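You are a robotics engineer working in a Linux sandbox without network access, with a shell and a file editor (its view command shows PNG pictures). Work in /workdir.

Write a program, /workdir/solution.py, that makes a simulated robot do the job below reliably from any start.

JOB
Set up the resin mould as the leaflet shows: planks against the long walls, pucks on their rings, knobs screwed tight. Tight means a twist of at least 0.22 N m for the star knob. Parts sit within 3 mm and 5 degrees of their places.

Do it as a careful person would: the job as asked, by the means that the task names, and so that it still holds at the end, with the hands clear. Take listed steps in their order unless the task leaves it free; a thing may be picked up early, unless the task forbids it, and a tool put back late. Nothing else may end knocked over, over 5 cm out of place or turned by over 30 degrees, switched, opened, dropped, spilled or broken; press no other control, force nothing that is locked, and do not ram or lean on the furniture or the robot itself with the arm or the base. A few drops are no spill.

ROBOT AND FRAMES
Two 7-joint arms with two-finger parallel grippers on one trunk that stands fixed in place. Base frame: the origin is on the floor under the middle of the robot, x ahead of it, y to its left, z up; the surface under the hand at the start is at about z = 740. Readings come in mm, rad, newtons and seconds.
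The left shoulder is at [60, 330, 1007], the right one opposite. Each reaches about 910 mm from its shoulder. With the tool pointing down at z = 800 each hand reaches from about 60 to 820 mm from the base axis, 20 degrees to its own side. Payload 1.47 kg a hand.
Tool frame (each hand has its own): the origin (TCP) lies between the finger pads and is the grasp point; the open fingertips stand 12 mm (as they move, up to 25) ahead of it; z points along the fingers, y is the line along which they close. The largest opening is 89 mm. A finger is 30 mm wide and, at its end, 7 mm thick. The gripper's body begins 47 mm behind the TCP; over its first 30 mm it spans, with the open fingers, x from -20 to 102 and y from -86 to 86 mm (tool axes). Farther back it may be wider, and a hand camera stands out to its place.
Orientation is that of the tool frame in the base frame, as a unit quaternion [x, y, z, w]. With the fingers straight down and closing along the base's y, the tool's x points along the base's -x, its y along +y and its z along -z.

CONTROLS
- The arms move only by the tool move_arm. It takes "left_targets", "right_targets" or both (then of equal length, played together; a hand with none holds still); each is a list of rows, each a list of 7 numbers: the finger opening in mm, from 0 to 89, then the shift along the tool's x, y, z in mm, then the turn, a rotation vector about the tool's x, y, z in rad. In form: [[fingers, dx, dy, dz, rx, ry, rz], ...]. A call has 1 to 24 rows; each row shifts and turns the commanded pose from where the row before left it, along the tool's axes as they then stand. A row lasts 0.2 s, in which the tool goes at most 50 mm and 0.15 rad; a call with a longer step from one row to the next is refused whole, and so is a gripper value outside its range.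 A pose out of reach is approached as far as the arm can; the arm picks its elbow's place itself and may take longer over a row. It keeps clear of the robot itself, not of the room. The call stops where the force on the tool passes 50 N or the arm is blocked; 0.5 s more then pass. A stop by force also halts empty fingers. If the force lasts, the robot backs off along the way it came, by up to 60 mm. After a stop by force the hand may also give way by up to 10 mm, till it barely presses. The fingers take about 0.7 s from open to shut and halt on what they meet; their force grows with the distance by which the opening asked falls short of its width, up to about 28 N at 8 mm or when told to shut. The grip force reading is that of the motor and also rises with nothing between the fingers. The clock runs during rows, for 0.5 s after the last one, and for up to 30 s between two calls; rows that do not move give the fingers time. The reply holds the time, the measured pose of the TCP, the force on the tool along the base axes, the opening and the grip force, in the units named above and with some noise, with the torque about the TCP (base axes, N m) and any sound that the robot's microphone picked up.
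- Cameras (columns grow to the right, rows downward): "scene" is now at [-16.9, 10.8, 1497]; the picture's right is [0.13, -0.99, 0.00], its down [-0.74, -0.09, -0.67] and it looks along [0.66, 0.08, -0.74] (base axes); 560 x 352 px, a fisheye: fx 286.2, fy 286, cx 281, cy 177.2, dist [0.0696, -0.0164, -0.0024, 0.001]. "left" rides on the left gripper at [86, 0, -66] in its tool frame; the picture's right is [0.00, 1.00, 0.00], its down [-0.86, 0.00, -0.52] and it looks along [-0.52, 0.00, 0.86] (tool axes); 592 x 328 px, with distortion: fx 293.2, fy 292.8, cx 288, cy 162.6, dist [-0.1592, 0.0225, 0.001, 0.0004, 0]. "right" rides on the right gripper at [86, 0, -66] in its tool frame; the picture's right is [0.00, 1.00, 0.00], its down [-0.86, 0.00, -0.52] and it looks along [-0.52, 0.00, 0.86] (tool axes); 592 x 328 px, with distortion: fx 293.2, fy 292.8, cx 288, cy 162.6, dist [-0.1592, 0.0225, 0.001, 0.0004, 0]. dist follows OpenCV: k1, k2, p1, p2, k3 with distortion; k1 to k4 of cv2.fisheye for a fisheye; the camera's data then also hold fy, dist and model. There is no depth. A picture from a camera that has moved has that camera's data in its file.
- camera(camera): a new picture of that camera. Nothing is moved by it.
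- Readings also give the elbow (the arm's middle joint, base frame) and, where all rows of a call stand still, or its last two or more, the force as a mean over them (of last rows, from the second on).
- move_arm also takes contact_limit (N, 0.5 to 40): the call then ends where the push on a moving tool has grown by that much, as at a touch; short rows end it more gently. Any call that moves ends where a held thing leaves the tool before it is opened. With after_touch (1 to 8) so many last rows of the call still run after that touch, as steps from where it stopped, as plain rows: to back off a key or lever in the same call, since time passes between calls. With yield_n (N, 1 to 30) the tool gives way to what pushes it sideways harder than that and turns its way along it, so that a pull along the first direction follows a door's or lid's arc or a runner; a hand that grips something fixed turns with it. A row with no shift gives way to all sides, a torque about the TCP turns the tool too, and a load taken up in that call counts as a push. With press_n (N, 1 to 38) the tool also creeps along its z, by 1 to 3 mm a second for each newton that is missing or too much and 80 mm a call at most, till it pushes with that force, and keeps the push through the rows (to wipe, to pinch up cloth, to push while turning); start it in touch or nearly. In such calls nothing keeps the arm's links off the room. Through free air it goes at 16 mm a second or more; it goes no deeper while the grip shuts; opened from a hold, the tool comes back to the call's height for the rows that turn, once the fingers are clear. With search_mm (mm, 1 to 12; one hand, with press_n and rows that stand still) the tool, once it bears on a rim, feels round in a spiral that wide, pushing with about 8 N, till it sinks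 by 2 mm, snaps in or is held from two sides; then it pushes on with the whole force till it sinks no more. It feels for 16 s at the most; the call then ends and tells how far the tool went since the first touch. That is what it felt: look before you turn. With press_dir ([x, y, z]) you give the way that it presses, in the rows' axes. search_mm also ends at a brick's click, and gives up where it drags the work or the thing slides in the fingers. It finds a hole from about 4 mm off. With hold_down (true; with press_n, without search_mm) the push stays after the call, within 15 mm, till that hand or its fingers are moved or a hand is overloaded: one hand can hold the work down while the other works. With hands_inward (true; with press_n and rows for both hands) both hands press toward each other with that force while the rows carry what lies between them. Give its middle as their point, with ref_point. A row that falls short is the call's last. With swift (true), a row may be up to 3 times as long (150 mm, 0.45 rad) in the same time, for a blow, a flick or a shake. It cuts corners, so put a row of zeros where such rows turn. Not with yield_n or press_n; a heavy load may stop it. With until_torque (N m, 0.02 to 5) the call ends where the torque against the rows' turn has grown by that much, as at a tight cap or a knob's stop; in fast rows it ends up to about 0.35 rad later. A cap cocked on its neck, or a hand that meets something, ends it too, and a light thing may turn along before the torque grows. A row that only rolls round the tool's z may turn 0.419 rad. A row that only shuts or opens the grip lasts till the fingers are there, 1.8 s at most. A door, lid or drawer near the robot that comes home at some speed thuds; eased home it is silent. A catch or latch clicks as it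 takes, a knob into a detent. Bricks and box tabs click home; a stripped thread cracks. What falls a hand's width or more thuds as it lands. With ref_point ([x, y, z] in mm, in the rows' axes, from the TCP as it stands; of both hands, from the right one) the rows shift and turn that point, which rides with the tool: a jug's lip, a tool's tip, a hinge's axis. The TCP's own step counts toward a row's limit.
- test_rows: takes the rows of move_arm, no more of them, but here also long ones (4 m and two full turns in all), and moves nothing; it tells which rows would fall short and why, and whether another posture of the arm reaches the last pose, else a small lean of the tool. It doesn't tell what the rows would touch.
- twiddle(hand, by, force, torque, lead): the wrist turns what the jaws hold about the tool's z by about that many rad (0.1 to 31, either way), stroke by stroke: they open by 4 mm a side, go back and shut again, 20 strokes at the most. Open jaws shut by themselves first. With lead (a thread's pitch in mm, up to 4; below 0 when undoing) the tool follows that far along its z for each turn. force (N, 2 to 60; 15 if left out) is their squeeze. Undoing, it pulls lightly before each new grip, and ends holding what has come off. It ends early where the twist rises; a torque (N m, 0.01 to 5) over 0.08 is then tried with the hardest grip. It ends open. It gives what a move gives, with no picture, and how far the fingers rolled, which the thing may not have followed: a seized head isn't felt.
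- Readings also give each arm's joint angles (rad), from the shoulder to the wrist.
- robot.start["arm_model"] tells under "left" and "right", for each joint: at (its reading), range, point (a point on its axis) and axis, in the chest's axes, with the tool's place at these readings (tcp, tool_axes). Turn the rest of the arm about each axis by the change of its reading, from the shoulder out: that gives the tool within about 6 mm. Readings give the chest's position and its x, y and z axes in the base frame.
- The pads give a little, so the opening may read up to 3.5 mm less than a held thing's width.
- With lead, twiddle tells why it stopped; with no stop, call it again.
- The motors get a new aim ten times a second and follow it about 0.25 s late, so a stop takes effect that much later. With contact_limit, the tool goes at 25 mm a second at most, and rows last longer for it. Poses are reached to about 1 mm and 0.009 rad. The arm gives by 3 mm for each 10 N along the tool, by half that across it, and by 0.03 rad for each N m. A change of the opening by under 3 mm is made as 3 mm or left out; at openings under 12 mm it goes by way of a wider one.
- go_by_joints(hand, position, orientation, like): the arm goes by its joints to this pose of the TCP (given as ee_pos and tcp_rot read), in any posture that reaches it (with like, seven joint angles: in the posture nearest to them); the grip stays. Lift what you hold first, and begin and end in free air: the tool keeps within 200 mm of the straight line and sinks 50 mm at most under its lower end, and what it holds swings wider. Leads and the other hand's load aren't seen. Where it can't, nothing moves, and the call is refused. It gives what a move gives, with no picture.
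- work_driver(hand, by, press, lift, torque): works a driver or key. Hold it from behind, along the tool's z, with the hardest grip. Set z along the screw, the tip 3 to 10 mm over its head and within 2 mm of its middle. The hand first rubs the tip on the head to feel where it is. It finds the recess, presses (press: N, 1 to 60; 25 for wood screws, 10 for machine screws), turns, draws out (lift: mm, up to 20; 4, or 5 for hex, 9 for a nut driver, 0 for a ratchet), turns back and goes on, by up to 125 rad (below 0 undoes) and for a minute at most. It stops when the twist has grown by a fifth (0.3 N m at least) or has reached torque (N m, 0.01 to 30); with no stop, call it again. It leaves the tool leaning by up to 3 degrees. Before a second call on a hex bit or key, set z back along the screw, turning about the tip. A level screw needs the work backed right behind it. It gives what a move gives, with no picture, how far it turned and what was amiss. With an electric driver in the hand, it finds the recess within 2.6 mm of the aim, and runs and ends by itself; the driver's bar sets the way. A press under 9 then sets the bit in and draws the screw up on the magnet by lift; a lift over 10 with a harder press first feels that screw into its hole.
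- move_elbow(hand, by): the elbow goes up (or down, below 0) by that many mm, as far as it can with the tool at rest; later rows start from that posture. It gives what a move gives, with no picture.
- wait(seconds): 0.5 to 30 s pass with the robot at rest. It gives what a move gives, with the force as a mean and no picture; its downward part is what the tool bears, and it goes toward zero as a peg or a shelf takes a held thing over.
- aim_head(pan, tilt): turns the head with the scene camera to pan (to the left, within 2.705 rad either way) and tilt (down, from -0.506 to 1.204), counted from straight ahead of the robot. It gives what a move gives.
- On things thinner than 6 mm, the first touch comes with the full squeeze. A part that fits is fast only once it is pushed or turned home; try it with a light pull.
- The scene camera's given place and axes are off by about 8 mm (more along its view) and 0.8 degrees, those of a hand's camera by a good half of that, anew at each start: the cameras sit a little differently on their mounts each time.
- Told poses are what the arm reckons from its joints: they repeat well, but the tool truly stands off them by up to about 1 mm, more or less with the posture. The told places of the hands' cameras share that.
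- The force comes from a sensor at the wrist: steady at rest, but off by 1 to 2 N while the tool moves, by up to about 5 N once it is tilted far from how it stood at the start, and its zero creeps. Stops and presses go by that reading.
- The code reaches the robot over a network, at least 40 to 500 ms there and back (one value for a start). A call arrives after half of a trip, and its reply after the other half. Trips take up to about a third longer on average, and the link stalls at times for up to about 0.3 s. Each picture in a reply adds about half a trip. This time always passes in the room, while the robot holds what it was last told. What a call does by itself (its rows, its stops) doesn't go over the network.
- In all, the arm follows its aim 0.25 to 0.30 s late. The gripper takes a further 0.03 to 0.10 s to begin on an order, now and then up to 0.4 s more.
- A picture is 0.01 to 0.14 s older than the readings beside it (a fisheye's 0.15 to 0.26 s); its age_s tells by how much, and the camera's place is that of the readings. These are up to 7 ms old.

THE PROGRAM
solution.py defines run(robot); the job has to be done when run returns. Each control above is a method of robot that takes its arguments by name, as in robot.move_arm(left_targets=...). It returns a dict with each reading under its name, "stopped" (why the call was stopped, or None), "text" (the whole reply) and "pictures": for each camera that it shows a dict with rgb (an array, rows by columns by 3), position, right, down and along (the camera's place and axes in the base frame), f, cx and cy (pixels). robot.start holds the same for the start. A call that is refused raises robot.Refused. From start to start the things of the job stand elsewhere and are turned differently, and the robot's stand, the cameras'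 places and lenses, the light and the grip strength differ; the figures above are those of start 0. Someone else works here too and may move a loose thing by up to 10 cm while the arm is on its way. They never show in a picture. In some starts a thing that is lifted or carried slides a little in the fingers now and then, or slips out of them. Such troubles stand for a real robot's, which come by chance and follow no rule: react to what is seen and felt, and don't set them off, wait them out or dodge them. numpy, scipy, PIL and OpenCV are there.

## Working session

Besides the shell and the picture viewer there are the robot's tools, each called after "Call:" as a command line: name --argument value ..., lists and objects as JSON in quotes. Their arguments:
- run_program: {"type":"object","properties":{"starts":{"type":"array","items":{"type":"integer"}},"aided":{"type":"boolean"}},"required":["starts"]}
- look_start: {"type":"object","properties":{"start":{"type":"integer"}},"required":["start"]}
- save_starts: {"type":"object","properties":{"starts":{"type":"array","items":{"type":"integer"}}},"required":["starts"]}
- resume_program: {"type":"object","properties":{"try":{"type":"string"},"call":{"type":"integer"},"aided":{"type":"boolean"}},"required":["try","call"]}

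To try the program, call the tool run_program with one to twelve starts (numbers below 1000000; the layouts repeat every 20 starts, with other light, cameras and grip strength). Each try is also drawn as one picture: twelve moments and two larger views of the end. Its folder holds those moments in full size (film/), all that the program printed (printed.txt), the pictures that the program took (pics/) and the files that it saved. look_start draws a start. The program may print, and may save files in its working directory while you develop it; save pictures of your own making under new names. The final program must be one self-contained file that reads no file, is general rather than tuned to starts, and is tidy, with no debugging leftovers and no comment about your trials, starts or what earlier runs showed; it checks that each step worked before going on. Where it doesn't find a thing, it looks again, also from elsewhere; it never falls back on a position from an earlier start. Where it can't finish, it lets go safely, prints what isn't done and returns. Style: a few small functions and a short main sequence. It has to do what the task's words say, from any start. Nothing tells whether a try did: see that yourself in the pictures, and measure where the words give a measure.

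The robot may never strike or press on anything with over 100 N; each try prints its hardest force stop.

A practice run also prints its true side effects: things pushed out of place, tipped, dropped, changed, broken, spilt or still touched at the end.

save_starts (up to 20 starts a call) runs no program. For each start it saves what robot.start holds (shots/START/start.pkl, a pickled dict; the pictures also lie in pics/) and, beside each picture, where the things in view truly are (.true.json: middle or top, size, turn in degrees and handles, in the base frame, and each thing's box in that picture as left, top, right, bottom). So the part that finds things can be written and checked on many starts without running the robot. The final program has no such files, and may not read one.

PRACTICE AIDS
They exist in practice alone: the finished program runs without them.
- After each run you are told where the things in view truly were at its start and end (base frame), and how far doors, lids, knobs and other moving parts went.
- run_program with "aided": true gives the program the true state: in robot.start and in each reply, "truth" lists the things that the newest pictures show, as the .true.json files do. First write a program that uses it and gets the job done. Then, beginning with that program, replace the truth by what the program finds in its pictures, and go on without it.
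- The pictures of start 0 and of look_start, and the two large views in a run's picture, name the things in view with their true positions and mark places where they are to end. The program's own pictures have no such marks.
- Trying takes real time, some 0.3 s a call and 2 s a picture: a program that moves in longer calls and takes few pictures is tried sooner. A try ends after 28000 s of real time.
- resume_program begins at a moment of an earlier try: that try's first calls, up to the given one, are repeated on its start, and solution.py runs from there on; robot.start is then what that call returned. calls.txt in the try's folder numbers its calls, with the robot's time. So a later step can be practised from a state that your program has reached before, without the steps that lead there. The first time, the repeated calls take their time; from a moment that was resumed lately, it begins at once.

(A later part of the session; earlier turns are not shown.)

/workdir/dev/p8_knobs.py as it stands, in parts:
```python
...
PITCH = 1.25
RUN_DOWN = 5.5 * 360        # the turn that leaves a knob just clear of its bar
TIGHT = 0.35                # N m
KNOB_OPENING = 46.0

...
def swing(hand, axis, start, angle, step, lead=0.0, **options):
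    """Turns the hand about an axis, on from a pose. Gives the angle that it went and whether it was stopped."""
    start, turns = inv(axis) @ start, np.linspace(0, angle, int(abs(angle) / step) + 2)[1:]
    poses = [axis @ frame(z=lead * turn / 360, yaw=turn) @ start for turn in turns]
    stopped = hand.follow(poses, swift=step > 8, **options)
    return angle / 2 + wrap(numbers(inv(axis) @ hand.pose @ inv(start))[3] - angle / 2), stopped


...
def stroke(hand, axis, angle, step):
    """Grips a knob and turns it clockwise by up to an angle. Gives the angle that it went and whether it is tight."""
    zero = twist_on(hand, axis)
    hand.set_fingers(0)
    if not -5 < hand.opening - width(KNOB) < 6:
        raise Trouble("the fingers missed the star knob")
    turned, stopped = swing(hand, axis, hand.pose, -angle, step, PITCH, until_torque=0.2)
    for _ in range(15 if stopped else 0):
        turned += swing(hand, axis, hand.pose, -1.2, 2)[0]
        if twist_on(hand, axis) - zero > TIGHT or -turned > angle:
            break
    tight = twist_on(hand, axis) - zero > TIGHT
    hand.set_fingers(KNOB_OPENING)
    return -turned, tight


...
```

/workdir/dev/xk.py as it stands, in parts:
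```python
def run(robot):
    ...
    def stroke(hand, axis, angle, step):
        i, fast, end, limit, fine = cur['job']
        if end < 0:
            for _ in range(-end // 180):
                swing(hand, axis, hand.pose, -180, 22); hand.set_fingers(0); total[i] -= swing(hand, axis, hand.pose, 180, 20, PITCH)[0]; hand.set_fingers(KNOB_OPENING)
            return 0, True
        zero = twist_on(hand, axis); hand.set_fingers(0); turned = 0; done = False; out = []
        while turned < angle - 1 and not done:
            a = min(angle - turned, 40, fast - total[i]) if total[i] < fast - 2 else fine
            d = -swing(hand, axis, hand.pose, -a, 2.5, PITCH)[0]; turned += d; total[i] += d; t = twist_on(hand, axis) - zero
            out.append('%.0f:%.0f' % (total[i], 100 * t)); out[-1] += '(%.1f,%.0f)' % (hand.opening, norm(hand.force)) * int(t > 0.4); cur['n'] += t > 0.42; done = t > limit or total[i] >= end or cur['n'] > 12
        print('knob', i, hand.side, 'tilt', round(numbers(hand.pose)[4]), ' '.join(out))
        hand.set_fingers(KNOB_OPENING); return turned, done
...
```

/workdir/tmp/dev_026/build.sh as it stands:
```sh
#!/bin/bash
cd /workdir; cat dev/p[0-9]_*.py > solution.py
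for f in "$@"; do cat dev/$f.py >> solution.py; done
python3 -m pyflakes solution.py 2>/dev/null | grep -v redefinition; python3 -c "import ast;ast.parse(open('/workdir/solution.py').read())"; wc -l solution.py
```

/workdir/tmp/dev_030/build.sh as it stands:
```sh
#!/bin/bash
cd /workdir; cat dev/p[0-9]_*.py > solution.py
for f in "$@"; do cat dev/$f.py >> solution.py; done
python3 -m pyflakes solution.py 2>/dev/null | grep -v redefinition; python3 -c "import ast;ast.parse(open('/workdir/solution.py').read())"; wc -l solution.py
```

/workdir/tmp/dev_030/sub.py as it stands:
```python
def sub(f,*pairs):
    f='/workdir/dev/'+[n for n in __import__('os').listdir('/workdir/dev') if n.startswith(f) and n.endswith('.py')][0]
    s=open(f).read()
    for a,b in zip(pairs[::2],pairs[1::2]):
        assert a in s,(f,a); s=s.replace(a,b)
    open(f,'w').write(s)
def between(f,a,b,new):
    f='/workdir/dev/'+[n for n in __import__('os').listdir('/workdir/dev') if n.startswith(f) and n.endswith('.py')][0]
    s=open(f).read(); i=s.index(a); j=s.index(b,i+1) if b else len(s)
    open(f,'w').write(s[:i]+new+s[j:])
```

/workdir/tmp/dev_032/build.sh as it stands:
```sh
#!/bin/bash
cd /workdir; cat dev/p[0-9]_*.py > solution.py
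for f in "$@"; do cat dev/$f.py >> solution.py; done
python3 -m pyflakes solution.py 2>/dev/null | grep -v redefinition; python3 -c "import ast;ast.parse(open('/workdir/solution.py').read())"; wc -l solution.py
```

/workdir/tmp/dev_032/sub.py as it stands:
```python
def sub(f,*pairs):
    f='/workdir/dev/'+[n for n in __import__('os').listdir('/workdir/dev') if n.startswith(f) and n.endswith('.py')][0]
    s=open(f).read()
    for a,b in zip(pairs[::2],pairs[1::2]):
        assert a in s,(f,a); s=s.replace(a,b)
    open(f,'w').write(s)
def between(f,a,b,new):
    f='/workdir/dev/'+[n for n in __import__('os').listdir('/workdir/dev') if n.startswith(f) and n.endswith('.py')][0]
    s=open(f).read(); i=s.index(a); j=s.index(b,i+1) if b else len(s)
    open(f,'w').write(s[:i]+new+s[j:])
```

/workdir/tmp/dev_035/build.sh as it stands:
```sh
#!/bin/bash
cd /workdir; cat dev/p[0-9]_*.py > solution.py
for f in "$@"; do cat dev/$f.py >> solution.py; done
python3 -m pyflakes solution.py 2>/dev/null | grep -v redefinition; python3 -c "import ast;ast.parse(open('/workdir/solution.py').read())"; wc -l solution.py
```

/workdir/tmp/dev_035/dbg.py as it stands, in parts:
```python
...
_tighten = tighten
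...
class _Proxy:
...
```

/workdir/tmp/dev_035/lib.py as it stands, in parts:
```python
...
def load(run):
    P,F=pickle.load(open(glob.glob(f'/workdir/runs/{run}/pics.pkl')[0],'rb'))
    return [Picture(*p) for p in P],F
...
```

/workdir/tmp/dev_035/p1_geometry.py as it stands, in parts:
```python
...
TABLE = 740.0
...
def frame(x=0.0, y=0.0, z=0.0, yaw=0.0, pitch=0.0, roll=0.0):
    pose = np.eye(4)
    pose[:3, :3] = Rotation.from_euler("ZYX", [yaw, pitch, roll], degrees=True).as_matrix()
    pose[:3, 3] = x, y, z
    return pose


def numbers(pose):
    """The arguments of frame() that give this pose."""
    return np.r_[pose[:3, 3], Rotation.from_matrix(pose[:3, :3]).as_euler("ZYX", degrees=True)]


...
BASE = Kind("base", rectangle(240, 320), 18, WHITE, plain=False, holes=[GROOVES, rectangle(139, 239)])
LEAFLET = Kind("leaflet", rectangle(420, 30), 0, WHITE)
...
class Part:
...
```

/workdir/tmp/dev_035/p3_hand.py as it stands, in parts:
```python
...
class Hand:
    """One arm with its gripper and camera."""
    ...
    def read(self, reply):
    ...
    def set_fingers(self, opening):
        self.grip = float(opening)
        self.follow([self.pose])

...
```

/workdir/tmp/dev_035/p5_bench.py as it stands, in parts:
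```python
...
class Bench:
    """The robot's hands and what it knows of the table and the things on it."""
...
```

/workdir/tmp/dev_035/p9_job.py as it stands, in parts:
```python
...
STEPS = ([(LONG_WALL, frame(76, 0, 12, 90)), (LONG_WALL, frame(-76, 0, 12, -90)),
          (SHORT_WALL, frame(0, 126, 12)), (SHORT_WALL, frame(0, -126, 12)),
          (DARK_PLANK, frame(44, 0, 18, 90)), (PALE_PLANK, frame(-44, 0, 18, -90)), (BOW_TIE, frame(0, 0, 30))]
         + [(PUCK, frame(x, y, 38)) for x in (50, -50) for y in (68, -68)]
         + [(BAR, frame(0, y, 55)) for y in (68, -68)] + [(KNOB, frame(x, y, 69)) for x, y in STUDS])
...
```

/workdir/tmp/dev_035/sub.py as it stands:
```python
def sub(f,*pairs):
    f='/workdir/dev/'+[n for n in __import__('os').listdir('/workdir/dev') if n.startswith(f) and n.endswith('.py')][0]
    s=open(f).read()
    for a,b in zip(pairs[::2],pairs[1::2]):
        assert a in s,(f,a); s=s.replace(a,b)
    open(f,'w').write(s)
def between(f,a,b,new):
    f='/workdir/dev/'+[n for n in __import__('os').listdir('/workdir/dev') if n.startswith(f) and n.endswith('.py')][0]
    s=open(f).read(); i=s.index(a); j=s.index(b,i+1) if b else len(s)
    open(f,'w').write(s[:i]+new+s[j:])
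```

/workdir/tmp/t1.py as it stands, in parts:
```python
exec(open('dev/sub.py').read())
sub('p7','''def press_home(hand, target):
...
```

```bash
cd /workdir && python3 - <<'E'
exec(open('dev/sub.py').read())
sub('p8', '''TIGHT = 0.35                # N m
''', '''TIGHT, FIRM = 0.35, 0.55    # N m: a tight knob resists four nudges with the lesser twist, or one with the greater
''')
sub('p8', '''    for _ in range(15 if stopped else 0):
        turned += swing(hand, axis, hand.pose, -1.2, 2)[0]
        if twist_on(hand, axis) - zero > TIGHT or -turned > angle:
            break
    tight = twist_on(hand, axis) - zero > TIGHT
''', '''    twists, tight = [], False
    while stopped and not tight and len(twists) < 20 and -turned < angle:
        turned += swing(hand, axis, hand.pose, -1.2, 2)[0]
        twists.append(twist_on(hand, axis) - zero)
        tight = sum(twist > TIGHT for twist in twists) == 4 or twists[-1] > FIRM
''')
E
cat > dev/xm.py <<'E'


def run(robot):
    global stroke, twist_on
    p = _Proxy(robot); b = Bench.__new__(Bench); b.robot = p; b.phantoms = []; b.hands = []; _B[:] = [b]
    b.loose = [Part(LEAFLET, frame(591, -43, TABLE, -6) @ frame(215, 0, 0, 90))]
    b.base = Part(BASE, frame(590.3, -43.5, TABLE, -5.9), fitted=[Part(k, q) for k, q in STEPS])
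    K = b.base.fitted[13:]
    for k, y in zip(K, (155, 74, -86, -146)): k.pose = k.pose @ frame(yaw=y + 5.9)
    r = p.wait(seconds=0.5)
    for side in ('left', 'right'):
        h = Hand.__new__(Hand); h.robot, h.side, h.sign = p, side, 1 if side == 'left' else -1
        h.shoulder = np.array([60, 330 * h.sign, 1007.]); h.grip = KNOB_OPENING; h.way = None; h.read(r); b.hands.append(h)
    for s in (0.5, 2):
        print('torque z at rest', s, [p.wait(seconds=s)['right_torque'][2] for _ in range(8)])
    Bench.track_base = lambda *a: True
    def look(self):
        T = p.camera(camera=self.side).get('truth', []); print('   ', [(*map(int, t['centre']), int(t['foot_top_z'][0]), int(t['yaw'])) for t in T if 'knob' in t['name']])
    Hand.look = look
    seen = []; tw = twist_on; st = stroke
    def twist_on(hand, axis):
        seen.append(tw(hand, axis)); return seen[-1]
    def stroke(hand, axis, angle, step):
        seen.clear(); r = st(hand, axis, angle, step)
        print(hand.side, 'tilt', round(numbers(hand.pose)[4]), 'turned', round(r[0]), 'of', round(angle), r[1], 'zero %.2f' % seen[0], [int(100 * (t - seen[0])) for t in seen[1:]]); return r
    for k in K: _tighten(b, k)
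    def stroke(hand, axis, angle, step):
        zero = tw(hand, axis); hand.set_fingers(0); out = []; total = 0
        for _ in range(25):
            total += swing(hand, axis, hand.pose, -1.2, 2)[0]; out.append((round(float(-total), 1), round(float(tw(hand, axis) - zero), 2)))
            if out[-1][1] > 0.42: break
        print('RETEST', out, 'grip', p.last[hand.side + '_gripper_force']); hand.set_fingers(KNOB_OPENING); return -total, True
    for k in K: _tighten(b, k)
    b.hands[1].look()
E
dev/build.sh dbg xm
```

```text
1694 solution.py
```

Call:
resume_program --try "035_start313" --call 721 --aided true

```text
start 313: the program ran to its end; ended at 1416 s after 151 calls; force stops 0; side effects: none; picture: runs/045_start313/film.png
truly, at the start (base frame, mm): long mould wall middle [694.0, 158.0, 761.0], turned 2.0 degrees; short mould wall middle [643.0, -421.0, 761.0], turned 22.0 degrees; clamp bar middle [575.0, -255.0, 747.0], turned -5.0 degrees; long mould wall middle [571.0, 211.0, 761.0], turned 3.0 degrees; short mould wall middle [473.0, -524.0, 761.0], turned -59.0 degrees; clamp bar middle [622.0, -318.0, 747.0], turned 180.0 degrees; pale oak plank middle [604.0, 279.0, 750.0], turned -6.0 degrees; dark oak plank middle [583.0, 366.0, 750.0], turned 177.0 degrees; bow tie middle [367.0, -456.0, 748.0], turned 61.0 degrees; pressure puck middle [410.0, 155.0, 748.0], turned -54.0 degrees; pressure puck middle [422.0, -54.0, 748.0], turned -74.0 degrees; pressure puck middle [419.0, 36.0, 748.0], turned -141.0 degrees; pressure puck middle [370.0, -45.0, 748.0], turned 0.0 degrees; star knob middle [407.0, -119.0, 750.0], turned -76.0 degrees; star knob middle [383.0, -181.0, 750.0], turned -65.0 degrees; star knob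 middle [402.0, -256.0, 750.0], turned -95.0 degrees
truly, at the end (base frame, mm): long mould wall middle [666.0, -51.0, 773.0], turned 84.0 degrees; short mould wall middle [604.0, 82.0, 773.0], turned -6.0 degrees; clamp bar middle [598.0, 25.0, 802.0], turned -6.0 degrees; long mould wall middle [514.0, -36.0, 773.0], turned -96.0 degrees; short mould wall middle [577.0, -169.0, 773.0], turned -6.0 degrees; clamp bar middle [584.0, -110.0, 802.0], turned 174.0 degrees; pale oak plank middle [547.0, -39.0, 768.0], turned -96.0 degrees; dark oak plank middle [634.0, -49.0, 768.0], turned 84.0 degrees; bow tie middle [591.0, -44.0, 778.0], turned 84.0 degrees; pressure puck middle [647.0, 18.0, 786.0], turned -107.0 degrees; pressure puck middle [548.0, 30.0, 786.0], turned 50.0 degrees; star knob middle [688.0, -121.0, 819.0], turned -91.0 degrees; star knob middle [702.0, 14.0, 819.0], turned -3.0 degrees; star knob middle [479.0, -100.0, 819.0], turned 34.0 degrees; star knob middle [493.0, 35.0, 819.0], turned 94.0 degrees; mould base middle [590.0, -43.0, 780.0], turned -96.0 degrees
torque z at rest 0.5 [0.02, 0.01, 0.01, 0.01, 0.0, 0.01, 0.01, 0.01]
torque z at rest 2 [0.01, 0.02, 0.02, 0.02, 0.02, 0.02, 0.01, 0.02]
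    [(687, -122, 819, 809, 74), (700, 14, 819, 809, 155), (478, -101, 820, 809, -146), (491, 34, 820, 809, -86)]
right tilt -30 turned 140 of 140 False zero 0.02 []
right tilt -30 turned 21 of 100 True zero -0.00 [18, 18, 21, 22, 26, 21, 25, 33, 29, 32, 33, 35, 37, 39, 35]
    [(688, -121, 819, 809, 74), (702, 14, 819, 808, -4), (479, -100, 820, 809, -146), (493, 35, 820, 809, -86)]
right tilt 0 turned 165 of 240 True zero 0.02 [24, 31, 32, 24, 36, 33, 32, 36, 29, 34, 45, 42]
    [(688, -121, 819, 808, -91), (702, 14, 819, 808, -4), (479, -100, 820, 809, -146), (493, 35, 820, 809, -86)]
right tilt 0 turned 182 of 240 True zero 0.02 [47, 85]
    [(688, -121, 819, 808, -91), (702, 14, 819, 808, -3), (479, -100, 820, 809, -146), (493, 35, 819, 809, 94)]
right tilt 1 turned 170 of 240 True zero 0.02 [30, 16, 35, 20, 38, 26, 37, 19, 38]
    [(688, -121, 819, 808, -91), (702, 14, 819, 808, -3), (479, -100, 819, 809, 45), (493, 35, 819, 809, 94)]
RETEST [(0.4, 0.73)] grip 22.9
    [(688, -121, 819, 808, -91), (702, 14, 819, 808, -3), (479, -100, 819, 809, 45), (493, 35, 819, 809, 94)]
RETEST [(0.3, 0.62)] grip 22.1
    [(688, -121, 819, 808, -91), (702, 14, 819, 808, -3), (479, -100, 819, 809, 45), (493, 35, 819, 809, 94)]
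RETEST [(0.2, 0.65)] grip 23.2
    [(688, -121, 819, 808, -91), (702, 14, 819, 808, -3), (479, -100, 819, 809, 45), (493, 35, 819, 809, 94)]
RETEST [(0.8, 0.36), (2.0, 0.28), (3.1, 0.4), (4.2, 0.28), (5.6, 0.4), (6.7, 0.26), (8.0, 0.38), (9.0, 0.35), (10.6, 0.34), (11.3, 0.51)] grip 22.6
    [(688, -121, 819, 808, -91), (702, 14, 819, 808, -3), (479, -100, 819, 809, 34), (493, 35, 819, 809, 94)]
```

```bash
cd /workdir && for r in 040 041 042 043 044; do echo "== $r"; cat runs/${r}_start313/printed.txt | cut -c1-420; done; cat dev/xj.py
```

```text
== 040
    [('clam', 596, 24, 802, -6), ('clam', 583, -111, 802, 174), ('star', 687, -122, 819, 74), ('star', 700, 14, 819, 155), ('star', 478, -101, 820, -146), ('star', 491, 34, 820, -86)]
knob 2 right tilt -1 20:4/4 40:2/2 60:5/5 80:5/3 100:3/1 120:4/5 130:4/5 132:5/4 134:4/3 136:3/1 137:5/6 140:4/1 141:4/-0 143:4/2 145:4/1 147:4/5 149:4/3 151:5/3 153:3/2 155:4/5 157:5/0 159:5/1 161:4/3 163:5/4 165:1/-0 167:4/4 169:4/3 171:4/1 172:3/3 175:4/-0 176:5/0 178:3/5 180:4/3 182:5/5 184:5/4 186:4/3 188:1/2 190:5/4 192:5/3 194:4/3 196:5/5 198:4/2 200:6/5 201:5/1 204:5/5 205:4/3 207:1/3 209:6/3 211:5/5 213:5/3 
    [('clam', 597, 26, 802, -6), ('clam', 583, -108, 802, 174), ('star', 686, -120, 819, 74), ('star', 701, 15, 819, 154), ('star', 478, -98, 820, -146), ('star', 492, 38, 819, 40)]
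knob 0 right tilt -30 20:1/3 40:2/1 60:3/3 80:18/10 100:29/14 119:65/56 130:54/47 131:48/23 133:53/28 134:50/33 136:46/21 138:42/25 139:43/22
knob 0 right tilt -30 141:48/24 142:42/21 144:41/33 145:29/21 148:28/19 150:24/15 151:24/22 153:28/19 155:16/14 158:20/7 159:13/4 161:3/-11 163:-7/-12 165:2/-0 167:9/-0 169:9/-2 171:-3/-5 173:-9/-16 175:-4/-10 176:21/27 178:44/39 179:60/32 181:47/20 183:58/25 184:55/21 186:56/32 187:61/36 189:57/47 190:56/41 192:59/40 194:53/41 196:52/42 198:50/34 200:49/38 202:51/38 204:25/23 206:1/4 208:3/-2 210:9/7 212:6/7 214:2/1
    [('clam', 607, 30, 801, -7), ('clam', 591, -104, 802, 173), ('star', 694, -118, 819, 73), ('star', 711, 17, 819, 29), ('star', 486, -92, 820, -147), ('star', 503, 43, 819, 39)]
knob 2 right tilt 0 232:37/25
    [('clam', 589, 33, 801, -4), ('clam', 580, -101, 802, 176), ('star', 684, -110, 819, 76), ('star', 693, 26, 819, 32), ('star', 474, -95, 820, -144), ('star', 484, 41, 819, 42)]
18 the fingers met something on their way to the star knob
Traceback (most recent call last):
  File "solution.py", line 1690, in run
    cur['job'] = job; _tighten(b, K[job[0]])
                      ~~~~~~~~^^^^^^^^^^^^^^
  File "solution.py", line 1403, in tighten
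    raise Trouble("the fingers met something on their way to the star knob")
<run_path>.Trouble: the fingers met something on their way to the star knob
== 041
    [(687, -122, 819, 74), (700, 14, 819, 155), (478, -101, 820, -146), (491, 34, 820, -86)]
knob 0 right tilt -30 20:5 40:2 60:5 80:8 100:10 120:11 130:15 132:13 134:18 136:17 138:17 140:15
knob 0 right tilt -30 141:15 144:23 145:19 147:24 149:25 151:32 153:33 155:31 157:38
    [(688, -121, 819, 74), (701, 14, 819, -2), (479, -101, 820, -146), (492, 35, 820, -86)]
knob 2 right tilt 0 20:8 40:8 60:11 79:14 100:18 119:21 139:24 159:30 163:33 167:26 171:23 175:32 179:32 182:70
    [(688, -121, 819, 74), (701, 14, 819, -1), (479, -100, 820, -146), (493, 35, 819, 94)]
knob 0 right tilt -30 158:35 158:76
    [(688, -121, 819, 74), (702, 14, 819, -1), (479, -100, 820, -146), (493, 36, 819, 94)]
knob 2 right tilt 0 183:73
    [(688, -121, 819, 74), (701, 14, 819, -1), (479, -100, 820, -146), (492, 35, 819, 94)]
== 042
    [(687, -122, 819, 74), (700, 14, 819, 155), (478, -101, 820, -146), (491, 34, 820, -86)]
Traceback (most recent call last):
  File "solution.py", line 1689, in run
    cur['job'] = job; cur['n'] = 0; _tighten(b, K[job[0]])
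                                    ~~~~~~~~^^^^^^^^^^^^^^
  File "solution.py", line 1404, in tighten
    tight = screw(way, 240, 2.5, obstacles)
  File "solution.py", line 1374, in screw
    turned, tight = stroke(hand, axis, min(start - low, angle), step)
                    ~~~~~~^^^^^^^^^^^^^^^^^^^^^^^^^^^^^^^^^^^^^^^^^^^
  File "solution.py", line 1685, in stroke
    out.append('%.0f:%.0f' % (total[i], 100 * t)); out[-1] += '(%.1f,%.0f)' % (hand.opening, norm(hand.force)) * (t > 0.4); cur['n'] += t > 0.42; done = t > limit or total[i] >= end or cur['n'] > 9
                                                              ~~~~~~~~~~~~~~~~~~~~~~~~~~~~~~~~~~~~~~~~~~~~~~~~~^~~~~~~~~~~
TypeError: can't multiply sequence by non-int of type 'numpy.bool'
== 043
    [(687, -122, 819, 74), (700, 14, 819, 155), (478, -101, 820, -146), (491, 34, 820, -86)]
knob 0 right tilt -30 20:-0 40:-5 60:1 80:1 100:6 120:4 140:17
knob 0 right tilt -30 148:26 148:26 150:27 151:23 152:33 153:30 154:36 155:28 155:31 156:31 157:34 159:29 159:38 160:38 161:48(32.0,5) 162:47(32.0,4) 163:27 164:42(32.0,3) 165:49(32.0,4) 166:44(32.0,3) 167:46(32.0,3) 168:53(32.4,4) 169:33 170:42(32.4,3) 171:42(32.4,2) 172:57(32.4,2) 173:52(32.4,1) 174:59(32.4,1)
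    [(687, -121, 819, 74), (701, 14, 819, -17), (478, -101, 820, -146), (492, 35, 820, -85)]
knob 2 right tilt 0 20:10 40:10 59:14 79:23 99:23 119:25 140:33 159:34 175:41(32.4,3) 176:37 177:26 178:39 179:46(32.4,5) 180:27 181:39 181:59(32.4,3) 182:86(32.4,8) 183:83(32.8,6) 184:82(33.1,6) 185:75(33.5,6) 186:81(33.5,5) 187:69(34.1,6) 188:77(34.5,5) 189:76(34.5,6)
    [(688, -122, 819, 74), (702, 13, 819, -16), (479, -100, 820, -146), (493, 36, 819, 94)]
knob 1 right tilt 1 20:1 40:2 60:2 80:2 100:-0 120:3 140:2 148:3 149:2 150:2 151:2 152:2 153:2 154:0 155:2 156:21 156:29 158:31 158:32 160:32 160:32 161:38 162:38 163:38 164:40 165:44(32.0,3) 166:38 167:46(32.0,3) 168:50(32.0,4) 169:51(32.0,4) 170:53(32.0,3) 171:55(32.0,4) 172:53(32.0,3) 173:59(32.0,3) 174:54(32.0,3) 175:53(32.4,4)
    [(688, -122, 819, -100), (702, 13, 819, -16), (479, -100, 820, -146), (493, 36, 819, 94)]
knob 3 right tilt 0 20:17 40:16 60:21 80:22 99:23 119:24 139:19 159:40(32.0,3) 175:41(32.0,2) 176:25 177:43(32.0,4) 178:41(32.4,3) 179:30 180:32 181:41(32.4,4) 182:56(32.4,3) 182:75(32.4,3) 183:70(32.8,3) 184:73(33.1,4) 185:79(33.1,3) 186:76(33.5,2) 187:63(34.1,7) 188:75(34.1,6) 190:68(34.5,7)
    [(688, -122, 819, -100), (702, 13, 819, -16), (479, -100, 819, 34), (494, 36, 819, 94)]
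== 044
    [(687, -122, 819, 809, 74), (700, 14, 819, 809, 155), (478, -101, 820, 809, -146), (491, 34, 820, 809, -86)]
    [(687, -121, 819, 809, 74), (701, 14, 819, 809, 154), (478, -100, 820, 809, -146), (492, 35, 821, 811, -86)]
knob 0 right tilt -30 40:1 80:8 120:9 140:2
knob 0 right tilt -30 160:0 165:1 170:1 175:0 180:3 185:4 190:5 195:5 200:8 205:11 210:15 215:26 220:27 225:35 230:35 234:38 239:50(32.0,3)
    [(687, -121, 819, 809, 74), (701, 14, 818, 808, -83), (479, -100, 820, 809, -146), (492, 36, 821, 811, -86)]
knob 2 right tilt 0 -321:13 -282:11 -242:20 -202:24 -162:25 -122:33 -111:35
knob 2 right tilt 0 -72:39 -32:33 8:44(32.4,3) 47:49(32.4,2) 87:65(32.8,3)
    [(687, -121, 819, 809, 74), (701, 14, 819, 808, -80), (479, -100, 820, 809, -146), (493, 35, 820, 809, -171)]
knob 0 right tilt -30 240:65(32.8,2)
    [(687, -121, 819, 809, 74), (701, 14, 819, 808, -80), (479, -100, 820, 809, -146), (493, 36, 820, 809, -171)]
JOBS = [(2, 0, -360, 3, 1), (0, 160, 300, 0.5, 5), (2, 160, 230, 0.62, 5), (0, 0, 300, 0.5, 1)]
```

```bash
cd /workdir && for d in runs/034_start*; do echo "== $d"; awk '/^STEP/{ if (s!="") print s; s=""; if ($0 ~ /knob|tighten/) s=$2" "$3" "$4" "$5" "$6 " :" } /^turned/{ if (s!="") s=s" "$2 (($5=="True")?"T":"") } /^RETEST/{ s=s" | R " substr($0,8,90) } END{print s}' $d/log.txt; done | cut -c1-330 | head -100
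```

```text
== runs/034_start180
14 star knob [105. 68.] : 260 240 240 240 240 240 240 240 40
15 star knob [105. -68.] : 250 240 240 240 240 240 240 240 50
16 star knob [-105. 68.] : 221 239 240 240 240 240 240 240 80
17 star knob [-105. -68.] : 211 239 241 240 240 240 240 240 90
18 tighten [ 105. 68. : 151T
19 tighten [ 105. -68. : 157T
20 tighten [-105. 68. -39.2] : 182T
21 tighten [-105. -68. -59.5] : 181T | R [(0.2, 0.42)] | R [(0.3, 0.44)] | R [(0.2, 0.81)] | R [(0.2, 0.64)]
== runs/034_start182
14 star knob [105. 68.] : 105 60 60 60 59 61 60 60 60 60 60 60 60 60 60 60 60 60 60 60 60 60 60 60 60 60 60 60 60 60 60 60 15
15 star knob [105. -68.] : 40 60 60 60 60 60 60 60 60 60 60 60 60 60 60 60 60 60 60 60 60 60 60 60 60 60 60 60 60 60 60 60 60 20
16 star knob [-105. 68.] : 250 240 240 240 240 240 240 240 50
17 star knob [-105. -68.] : 260 240 240 240 240 240 240 241 40
18 tighten [105. 68. -11.5] : 55 59 60 52 4T
19 tighten [105. -68. 34.7] : 55 60 60 58 1T
20 tighten [-105. 68. -140.6] : 200T
21 tighten [-105. -68. -80.6] : 182T | R [(0.5, 0.6)] | R [(0.3, 0.45)] | R [(0.3, 0.82)] | R [(0.2, 0.76)]
== runs/034_start183
14 star knob [105. 68.] : 125 120 119 121 120 120 120 120 120 120 120 120 120 120 120 120 56
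15 star knob [105. -68.] : 130 120 120 120 120 119 120 120 120 120 120 120 121 120 120 120 49
16 star knob [-105. 68.] :
16 star knob [-105. 68.] : 250 240 240 240 240 240 241 240 50
17 star knob [-105. -68.] : 250 240 240 240 240 240 240 240 50
18 tighten [105. 68. -79.7] : 125 34T
19 tighten [105. -68. -38.8] : 130 33T
20 tighten [-105. 68. -79.9] : 181T
21 tighten [-105. -68. -160.] : 174T | R [(0.6, 0.56)] | R [(0.4, 0.5)] | R [(0.0, 0.55)] | R [(0.4, 0.3), (1.5, 0.28), (2.7, 0.4)]
== runs/034_start184
14 star knob [105. 68.] : 260 240 240 241 239 240 241 240 40
15 star knob [105. -68.] : 255 240 240 240 239 240 240 240 45
16 star knob [-105. 68.] : 250 240 240 241 239 240 240 240 50
17 star knob [-105. -68.] : 265 240 240 240 241 240 240 240 35
18 tighten [ 105. 68. : 140 15T
19 tighten [105. -68. -99.6] : 159T
20 tighten [-105. 68. -159.2] : 181 1T
21 tighten [-105. -68. -79.2] : 182T | R [(0.2, 0.64)] | R [(0.4, 0.45)] | R [(-0.0, 0.45)] | R [(0.1, 0.78)]
== runs/034_start185
14 star knob [105. 68.] : 265 240 240 240 240 240 240 240 35
15 star knob [105. -68.] : 255 240 240 240 240 240 240 240 45
16 star knob [-105. 68.] : 255 239 240 240 240 240 239 240 45
17 star knob [-105. -68.] : 235 240 240 241 240 240 240 240 65
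18 tighten [105. 68. -79.7] : 157 2T
19 tighten [105. -68. -99.9] : 159T
20 tighten [-105. 68. -159.9] : 134 18 18 1T
21 tighten [-105. -68. -39.5] : 181T | R [(0.3, 0.66)] | R [(0.3, 0.38)] | R [(0.7, 0.25), (1.9, 0.35)] | R [(0.2, 0.71)]
== runs/034_start187
14 star knob [105. 68.] : 230 240 240 240 240 240 240 240 70
15 star knob [105. -68.] : 220 240 240 240 240 240 240 240 80
16 star knob [-105. 68.] : 215 240 240 240 240 240 240 240 85
17 star knob [-105. -68.] : 210 240 240 240 240 240 240 240 90
18 tighten [105. 68. -58.4] : 175 9T
19 tighten [105. -68. -79.7] : 155T
20 tighten [-105. 68. -60.4] : 239
21 tighten [-105. -68. -79.3] : 182T
22 tighten [-105. 68. -59.8] : 54 7T | R [(0.8, -0.01), (2.0, -0.04), (3.4, -0.12), (4.6, -0.14), (5.9, -0.1), (6.6, 0.06), (7.4, 0 | R [(0.2, 0.6)] | R [(0.2, 0.73)] | R [(0.1, 0.48)]
== runs/034_start188
14 star knob [105. 68.] : 140 120 120 120 120 120 120 120 120 120 120 120 120 120 120 120 40
15 star knob [105. -68.] : 255 241 240 240 240 240 240 240 45
16 star knob [-105. 68.] : 265 240 240 240 240 240 240 240 35
17 star knob [-105. -68.] : 255 240 240 240 240 240 240 240 45
18 tighten [105. 68. -18.1] : 140 16T
19 tighten [105. -68. -99.9] : 159T
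20 tighten [-105. 68. -140.5] : 181T
21 tighten [-105. -68. -160.1] : 179T | R [(0.2, 0.41)] | R [(0.2, 0.57)] | R [(0.1, 0.41)] | R [(0.4, 0.24), (1.4, 0.47)]
== runs/034_start189
14 star knob [105. 68.] : 125 120 120 120 120 120 120 120 120 120 120 120 120 120 120 121 54
15 star knob [105. -68.] : 130 120 120 121 120 120 120 120 120 120 120 120 120 120 120 120 50
16 star knob [-105. 68.] : 250 240 239 241 240 240 240 240 50
17 star knob [-105. -68.] : 250 240 240 240 239 240 240 240 50
18 tighten [105. 68. -80.1] : 125 31T
19 tighten [105. -68. -38.9] : 130 98T
20 tighten [-105. 68. -79.6] : 177T
21 tighten [-105. -68. -159.6] : 239
22 tighten [-105. -68. -98.6] : 0T | R [(0.1, 0.65)] | R [(0.2, 0.53)] | R [(0.8, 0.24), (2.1, 0.18), (3.1, 0.17), (4.2, 0.23), (4.8, 0.69)] | R [(0.1, 0.38)]
== runs/034_start190
14 star knob [105. 68.] : 260 240 240 240 240 240 240 240 40
15 star knob [105. -68.] : 251 239 241 240 239 241 240 240 50
16 star knob [-105. 68.] : 230 240 240 240 240 240 240 239 70
17 star knob [-105. -68.] : 220 240 240 239 240 240 240 240 80
18 tighten [ 105. 68. : 162T
19 tighten [ 105. -68. : 160T
20 tighten [-105. 68. -39.4] : 229T
21 tighten [-105. -68. -59.3] : 182T | R [(0.2, 0.27), (0.9, 0.65)] | R [(0.2, 0.65)] | R [(0.4, 0.28), (1.6, 0.33)] | R [(0.3, 0.72)]
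== runs/034_start191
14 star knob [105. 68.] : 65 60 60 60 59 61 59 60 60 60 60 60 60 60 60 60 60 60 60 60 60 60 60 60 60 60 60 60 60 60 60 60 55
15 star knob [105. -68.] : 140 120 120 120 120 120 119 121 120 119 120 120 121 120 121 120 40
16 star knob [-105. 68.] : 255 240 240 239 240 240 240 240 45
17 star knob [-105. -68.] : 255 240 240 240 240 240 240 240 45
18 tighten [105. 68. -19.8] : 120 51T
19 tighten [105. -68. -39.9] : 158T
20 tighten [-105. 68. -79.8] : 181T
21 tighten [-105. -68. -160.9] : 180T | R [(0.1, 0.57)] | R [(0.5, 0.61)] | R [(0.2, 0.62)] | R [(0.1, 0.54)]
```

```bash
cd /workdir && grep RETEST runs/034_start187/log.txt | head -1; python3 - <<'E'
s=open('dev/xk.py').read()
a=s.index("            for _ in range(-end // 180):"); b=s.index("            return 0, True")
s=s[:a]+"            swing(hand, axis, hand.pose, end, 22); hand.set_fingers(0); total[i] -= swing(hand, axis, hand.pose, -end, 20, PITCH)[0]; hand.set_fingers(KNOB_OPENING)\n"+s[b:]
s=s.replace("cur['n'] > 12","cur['n'] > 30")
open('dev/xk.py','w').write(s)
E
echo "JOBS = [(2, 60, 58, 3, 1), (0, 120, 300, 0.36, 3), (2, 170, 270, 0.66, 4), (3, 0, -60, 3, 1), (1, 160, 205, 0.7, 2), (3, 110, 260, 0.75, 5)]" > dev/xj.py; dev/build.sh dbg xk xj
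```

```text
RETEST [(0.8, -0.01), (2.0, -0.04), (3.4, -0.12), (4.6, -0.14), (5.9, -0.1), (6.6, 0.06), (7.4, 0.32)]
1695 solution.py
```

Call:
resume_program --try "035_start313" --call 721 --aided true

```text
start 313: the program ran to its end; ended at 1372 s after 122 calls; force stops 0; side effects: none; picture: runs/046_start313/film.png
truly, at the start (base frame, mm): long mould wall middle [694.0, 158.0, 761.0], turned 2.0 degrees; short mould wall middle [643.0, -421.0, 761.0], turned 22.0 degrees; clamp bar middle [575.0, -255.0, 747.0], turned -5.0 degrees; long mould wall middle [571.0, 211.0, 761.0], turned 3.0 degrees; short mould wall middle [473.0, -524.0, 761.0], turned -59.0 degrees; clamp bar middle [622.0, -318.0, 747.0], turned 180.0 degrees; pale oak plank middle [604.0, 279.0, 750.0], turned -6.0 degrees; dark oak plank middle [583.0, 366.0, 750.0], turned 177.0 degrees; bow tie middle [367.0, -456.0, 748.0], turned 61.0 degrees; pressure puck middle [410.0, 155.0, 748.0], turned -54.0 degrees; pressure puck middle [422.0, -54.0, 748.0], turned -74.0 degrees; pressure puck middle [419.0, 36.0, 748.0], turned -141.0 degrees; pressure puck middle [370.0, -45.0, 748.0], turned 0.0 degrees; star knob middle [407.0, -119.0, 750.0], turned -76.0 degrees; star knob middle [383.0, -181.0, 750.0], turned -65.0 degrees; star knob middle [402.0, -256.0, 750.0], turned -95.0 degrees
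truly, at the end (base frame, mm): long mould wall middle [666.0, -52.0, 773.0], turned 84.0 degrees; short mould wall middle [604.0, 82.0, 773.0], turned -6.0 degrees; clamp bar middle [597.0, 24.0, 801.0], turned -6.0 degrees; long mould wall middle [514.0, -35.0, 773.0], turned -96.0 degrees; short mould wall middle [576.0, -169.0, 773.0], turned -6.0 degrees; clamp bar middle [584.0, -110.0, 802.0], turned 174.0 degrees; pale oak plank middle [546.0, -39.0, 768.0], turned -96.0 degrees; dark oak plank middle [634.0, -49.0, 768.0], turned 84.0 degrees; bow tie middle [591.0, -44.0, 778.0], turned 84.0 degrees; pressure puck middle [533.0, -105.0, 786.0], turned -109.0 degrees; pressure puck middle [633.0, -115.0, 786.0], turned -89.0 degrees; pressure puck middle [647.0, 18.0, 786.0], turned -107.0 degrees; star knob middle [687.0, -122.0, 819.0], turned -117.0 degrees; star knob middle [701.0, 13.0, 819.0], turned 14.0 degrees; star knob middle [478.0, -100.0, 819.0], turned 34.0 degrees; star knob middle [492.0, 35.0, 819.0], turned 50.0 degrees
    [(687, -122, 819, 809, 74), (700, 14, 819, 809, 155), (478, -101, 820, 809, -146), (491, 34, 820, 809, -86)]
knob 2 right tilt 0 40:5 60:5
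    [(687, -121, 819, 809, 74), (700, 14, 819, 809, 154), (478, -101, 820, 809, -146), (491, 35, 820, 809, -146)]
knob 0 right tilt -30 40:8 80:9 120:15 123:20 126:19 129:25 132:26 135:30 138:31 141:40
    [(687, -121, 819, 809, 74), (701, 14, 819, 808, 14), (478, -100, 820, 809, -146), (492, 35, 820, 809, -146)]
knob 2 right tilt 0 100:11 139:17 170:16 174:22 178:25 182:25 186:20 190:29 194:21 198:22 202:17 206:34 210:36 214:24 218:35 222:31 225:80(32.4,2)
    [(688, -121, 819, 809, 74), (702, 14, 819, 808, 14), (479, -100, 820, 809, -146), (493, 36, 819, 809, 50)]
    [(688, -121, 819, 809, 74), (702, 14, 819, 808, 14), (479, -100, 820, 809, -86), (493, 36, 819, 809, 50)]
knob 1 right tilt 0 40:1 80:3 120:3 159:15 161:23 164:19 165:33 167:29 169:36 171:37 173:40 175:46(32.0,3) 177:44(32.0,3) 179:46(32.0,2) 181:51(32.0,3) 183:58(32.0,3) 185:61(32.0,4) 187:55(32.4,3) 189:65(32.4,3) 191:59(32.4,3) 193:76(32.4,4)
    [(687, -122, 819, 808, -117), (702, 14, 819, 808, 14), (479, -100, 820, 809, -86), (493, 36, 819, 809, 50)]
knob 3 right tilt 0 -20:21 19:19 59:33 99:39 110:35 115:39 120:34 125:33 130:35 135:45(32.4,2) 140:42(32.4,4) 145:27 150:35 155:49(32.4,4) 160:50(32.4,6) 165:39 170:39 174:49(32.4,7) 180:53(32.4,5) 184:75(33.1,4)
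    [(687, -122, 819, 808, -117), (701, 13, 819, 808, 14), (478, -100, 819, 809, 34), (492, 35, 819, 809, 50)]
```

```bash
cd /workdir && python3 - <<'E'
import pickle,glob,numpy as np
for d in sorted(glob.glob('runs/034_start*')):
    try: T=pickle.load(open(d+'/truth.pkl','rb'))
    except Exception as e: print(d,e); continue
    print(d,len(T)); last=None
    for n,t in T:
        K=sorted([(int(u['centre'][0]),int(u['centre'][1]),int(u['centre'][2]),int(u['foot_top_z'][0]),int(u['foot_top_z'][1]),int(u['yaw'])) for u in t if 'knob' in u['name'] and 810<u['centre'][2]<830])
        s=[(k[0]//100,)+k[2:5] for k in K]
        if len(K)==4 and s!=last: print('  ',n,K); last=s
print(t[0])
E
cat runs/034_start180/printed.txt | head; ls runs/034_start180 runs/046_start313; tail -5 runs/046_start313/calls.txt | cut -c1-300
```

```text
runs/034_start180 110
runs/034_start182 120
   111 [(576, 0, 820, 809, 830, -86), (591, 135, 820, 809, 830, 94), (785, -23, 819, 809, 830, 94), (800, 112, 819, 809, 830, 43)]
   113 [(577, 0, 820, 809, 830, -86), (592, 135, 820, 809, 830, 94), (785, -23, 819, 808, 829, -146), (801, 112, 819, 808, 829, 173)]
   114 [(576, 0, 820, 809, 830, -86), (591, 135, 819, 809, 830, -105), (785, -23, 819, 808, 829, -146), (800, 112, 819, 808, 829, 176)]
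   115 [(576, 1, 819, 809, 830, 93), (591, 136, 819, 809, 830, -105), (784, -23, 819, 808, 829, -146), (800, 112, 819, 808, 829, 176)]
runs/034_start183 122
   110 [(527, -51, 820, 809, 830, 134), (543, 84, 820, 809, 830, -26), (736, -75, 819, 809, 830, 14), (752, 60, 819, 809, 830, -146)]
   115 [(527, -51, 820, 809, 830, 134), (542, 85, 820, 809, 830, -26), (736, -74, 819, 808, 829, -148), (751, 61, 819, 808, 829, 56)]
   116 [(527, -51, 820, 809, 830, 134), (542, 84, 819, 809, 830, 154), (735, -75, 819, 808, 829, -148), (751, 61, 819, 808, 829, 58)]
   117 [(527, -51, 819, 809, 830, -41), (542, 84, 819, 809, 830, 154), (735, -75, 819, 808, 829, -148), (751, 60, 819, 808, 829, 58)]
runs/034_start184 115
   103 [(476, -97, 820, 809, 830, 96), (487, 38, 820, 809, 830, 135), (685, -114, 819, 809, 830, 16), (696, 22, 819, 809, 830, 36)]
   108 [(475, -97, 820, 809, 830, 96), (486, 38, 820, 809, 830, 135), (685, -114, 819, 808, 829, -143), (696, 22, 819, 808, 829, -118)]
   109 [(475, -97, 820, 809, 830, 96), (486, 39, 819, 809, 830, -44), (684, -114, 819, 808, 829, -143), (695, 22, 819, 808, 829, -118)]
   110 [(474, -96, 819, 809, 830, -84), (486, 40, 819, 809, 830, -44), (683, -114, 819, 808, 829, -143), (695, 22, 819, 808, 829, -118)]
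runs/034_start185 110
   99 [(429, -151, 820, 809, 830, -166), (443, -15, 820, 809, 830, 74), (638, -172, 819, 809, 830, 134), (652, -37, 819, 809, 830, -86)]
   103 [(430, -150, 820, 809, 830, -166), (444, -15, 820, 809, 830, 74), (638, -172, 819, 808, 829, -25), (653, -37, 819, 808, 829, 115)]
   104 [(429, -150, 820, 809, 830, -166), (444, -15, 819, 809, 830, -95), (638, -172, 819, 808, 829, -25), (652, -37, 819, 808, 829, 115)]
   105 [(429, -150, 819, 809, 830, 14), (444, -15, 819, 809, 830, -95), (638, -172, 819, 808, 829, -25), (652, -37, 819, 808, 829, 115)]
runs/034_start187 115
runs/034_start188 137
   128 [(479, -98, 820, 809, 830, 134), (495, 37, 820, 809, 830, -86), (688, -122, 819, 809, 830, 74), (703, 13, 819, 809, 830, 154)]
   129 [(479, -98, 820, 809, 830, 134), (495, 37, 820, 809, 830, -86), (687, -122, 819, 809, 830, 74), (703, 13, 819, 808, 829, -1)]
   131 [(479, -98, 820, 809, 830, 134), (495, 37, 819, 809, 830, 93), (687, -123, 819, 808, 829, -86), (703, 13, 819, 808, 829, -1)]
   132 [(479, -98, 819, 809, 830, -45), (495, 37, 819, 809, 830, 93), (687, -123, 819, 808, 829, -85), (703, 13, 819, 808, 829, -1)]
runs/034_start189 111
   98 [(530, -51, 820, 809, 830, -166), (544, 84, 820, 809, 830, 34), (738, -73, 819, 809, 830, 15), (753, 62, 819, 809, 830, -146)]
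   103 [(529, -51, 820, 809, 830, -166), (544, 84, 820, 809, 830, 34), (738, -74, 819, 808, 829, 147), (752, 62, 819, 808, 829, 58)]
   104 [(529, -51, 820, 809, 830, -166), (543, 84, 819, 809, 830, -142), (738, -74, 819, 808, 829, 147), (752, 62, 819, 808, 829, 58)]
   105 [(529, -51, 819, 809, 830, -44), (544, 84, 819, 809, 830, -142), (738, -74, 819, 808, 829, 147), (752, 62, 819, 808, 829, 58)]
runs/034_start190 114
   103 [(429, -98, 820, 809, 830, 54), (443, 38, 820, 809, 830, -46), (638, -119, 819, 809, 830, -166), (652, 17, 819, 809, 830, -26)]
   106 [(429, -98, 820, 809, 830, 54), (443, 38, 820, 809, 830, -46), (638, -119, 819, 809, 830, -166), (652, 17, 819, 808, 829, 173)]
   107 [(429, -98, 820, 809, 830, 55), (443, 38, 820, 809, 830, -45), (638, -119, 819, 808, 829, 34), (652, 17, 819, 808, 829, 173)]
   108 [(429, -97, 820, 809, 830, 54), (443, 38, 819, 809, 830, 86), (638, -119, 819, 808, 829, 34), (652, 17, 819, 808, 829, 173)]
   109 [(429, -97, 819, 809, 830, -125), (443, 38, 819, 809, 830, 86), (638, -119, 819, 808, 829, 34), (652, 17, 819, 808, 829, 173)]
runs/034_start191 112
   100 [(528, -101, 820, 809, 830, 14), (543, 35, 820, 809, 830, 94), (737, -123, 819, 809, 830, 14), (752, 12, 819, 809, 830, 154)]
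   105 [(528, -100, 820, 809, 830, 14), (543, 35, 820, 809, 830, 94), (737, -123, 819, 808, 829, -144), (752, 12, 819, 808, 829, -17)]
   106 [(528, -101, 820, 809, 830, 14), (543, 35, 819, 809, 830, -86), (737, -123, 819, 808, 829, -144), (752, 12, 819, 808, 829, -16)]
   107 [(528, -101, 819, 809, 830, -166), (542, 34, 819, 809, 830, -86), (737, -123, 819, 808, 829, -144), (751, 12, 819, 808, 829, -16)]
{'name': 'long mould wall', 'centre': [715.0, -53.0, 773.0], 'size': [288.0, 12.0, 42.0], 'yaw': 84.0, 'tilt': 0, 'foot_top_z': [752.0, 794.0]}
calls 823 time 1423.9
runs/034_start180:
calls.txt
film
film.png
log.txt
pics
pics.pkl
printed.txt
solution.py
states.pkl
truth.pkl

runs/046_start313:
calls.txt
film
film.png
log.txt
pics
printed.txt
solution.py
839 1367.2 s move_arm
840 1368.4 s move_arm
841 1371.0 s move_arm
842 1372.2 s move_arm
843 1372.2 s camera
```

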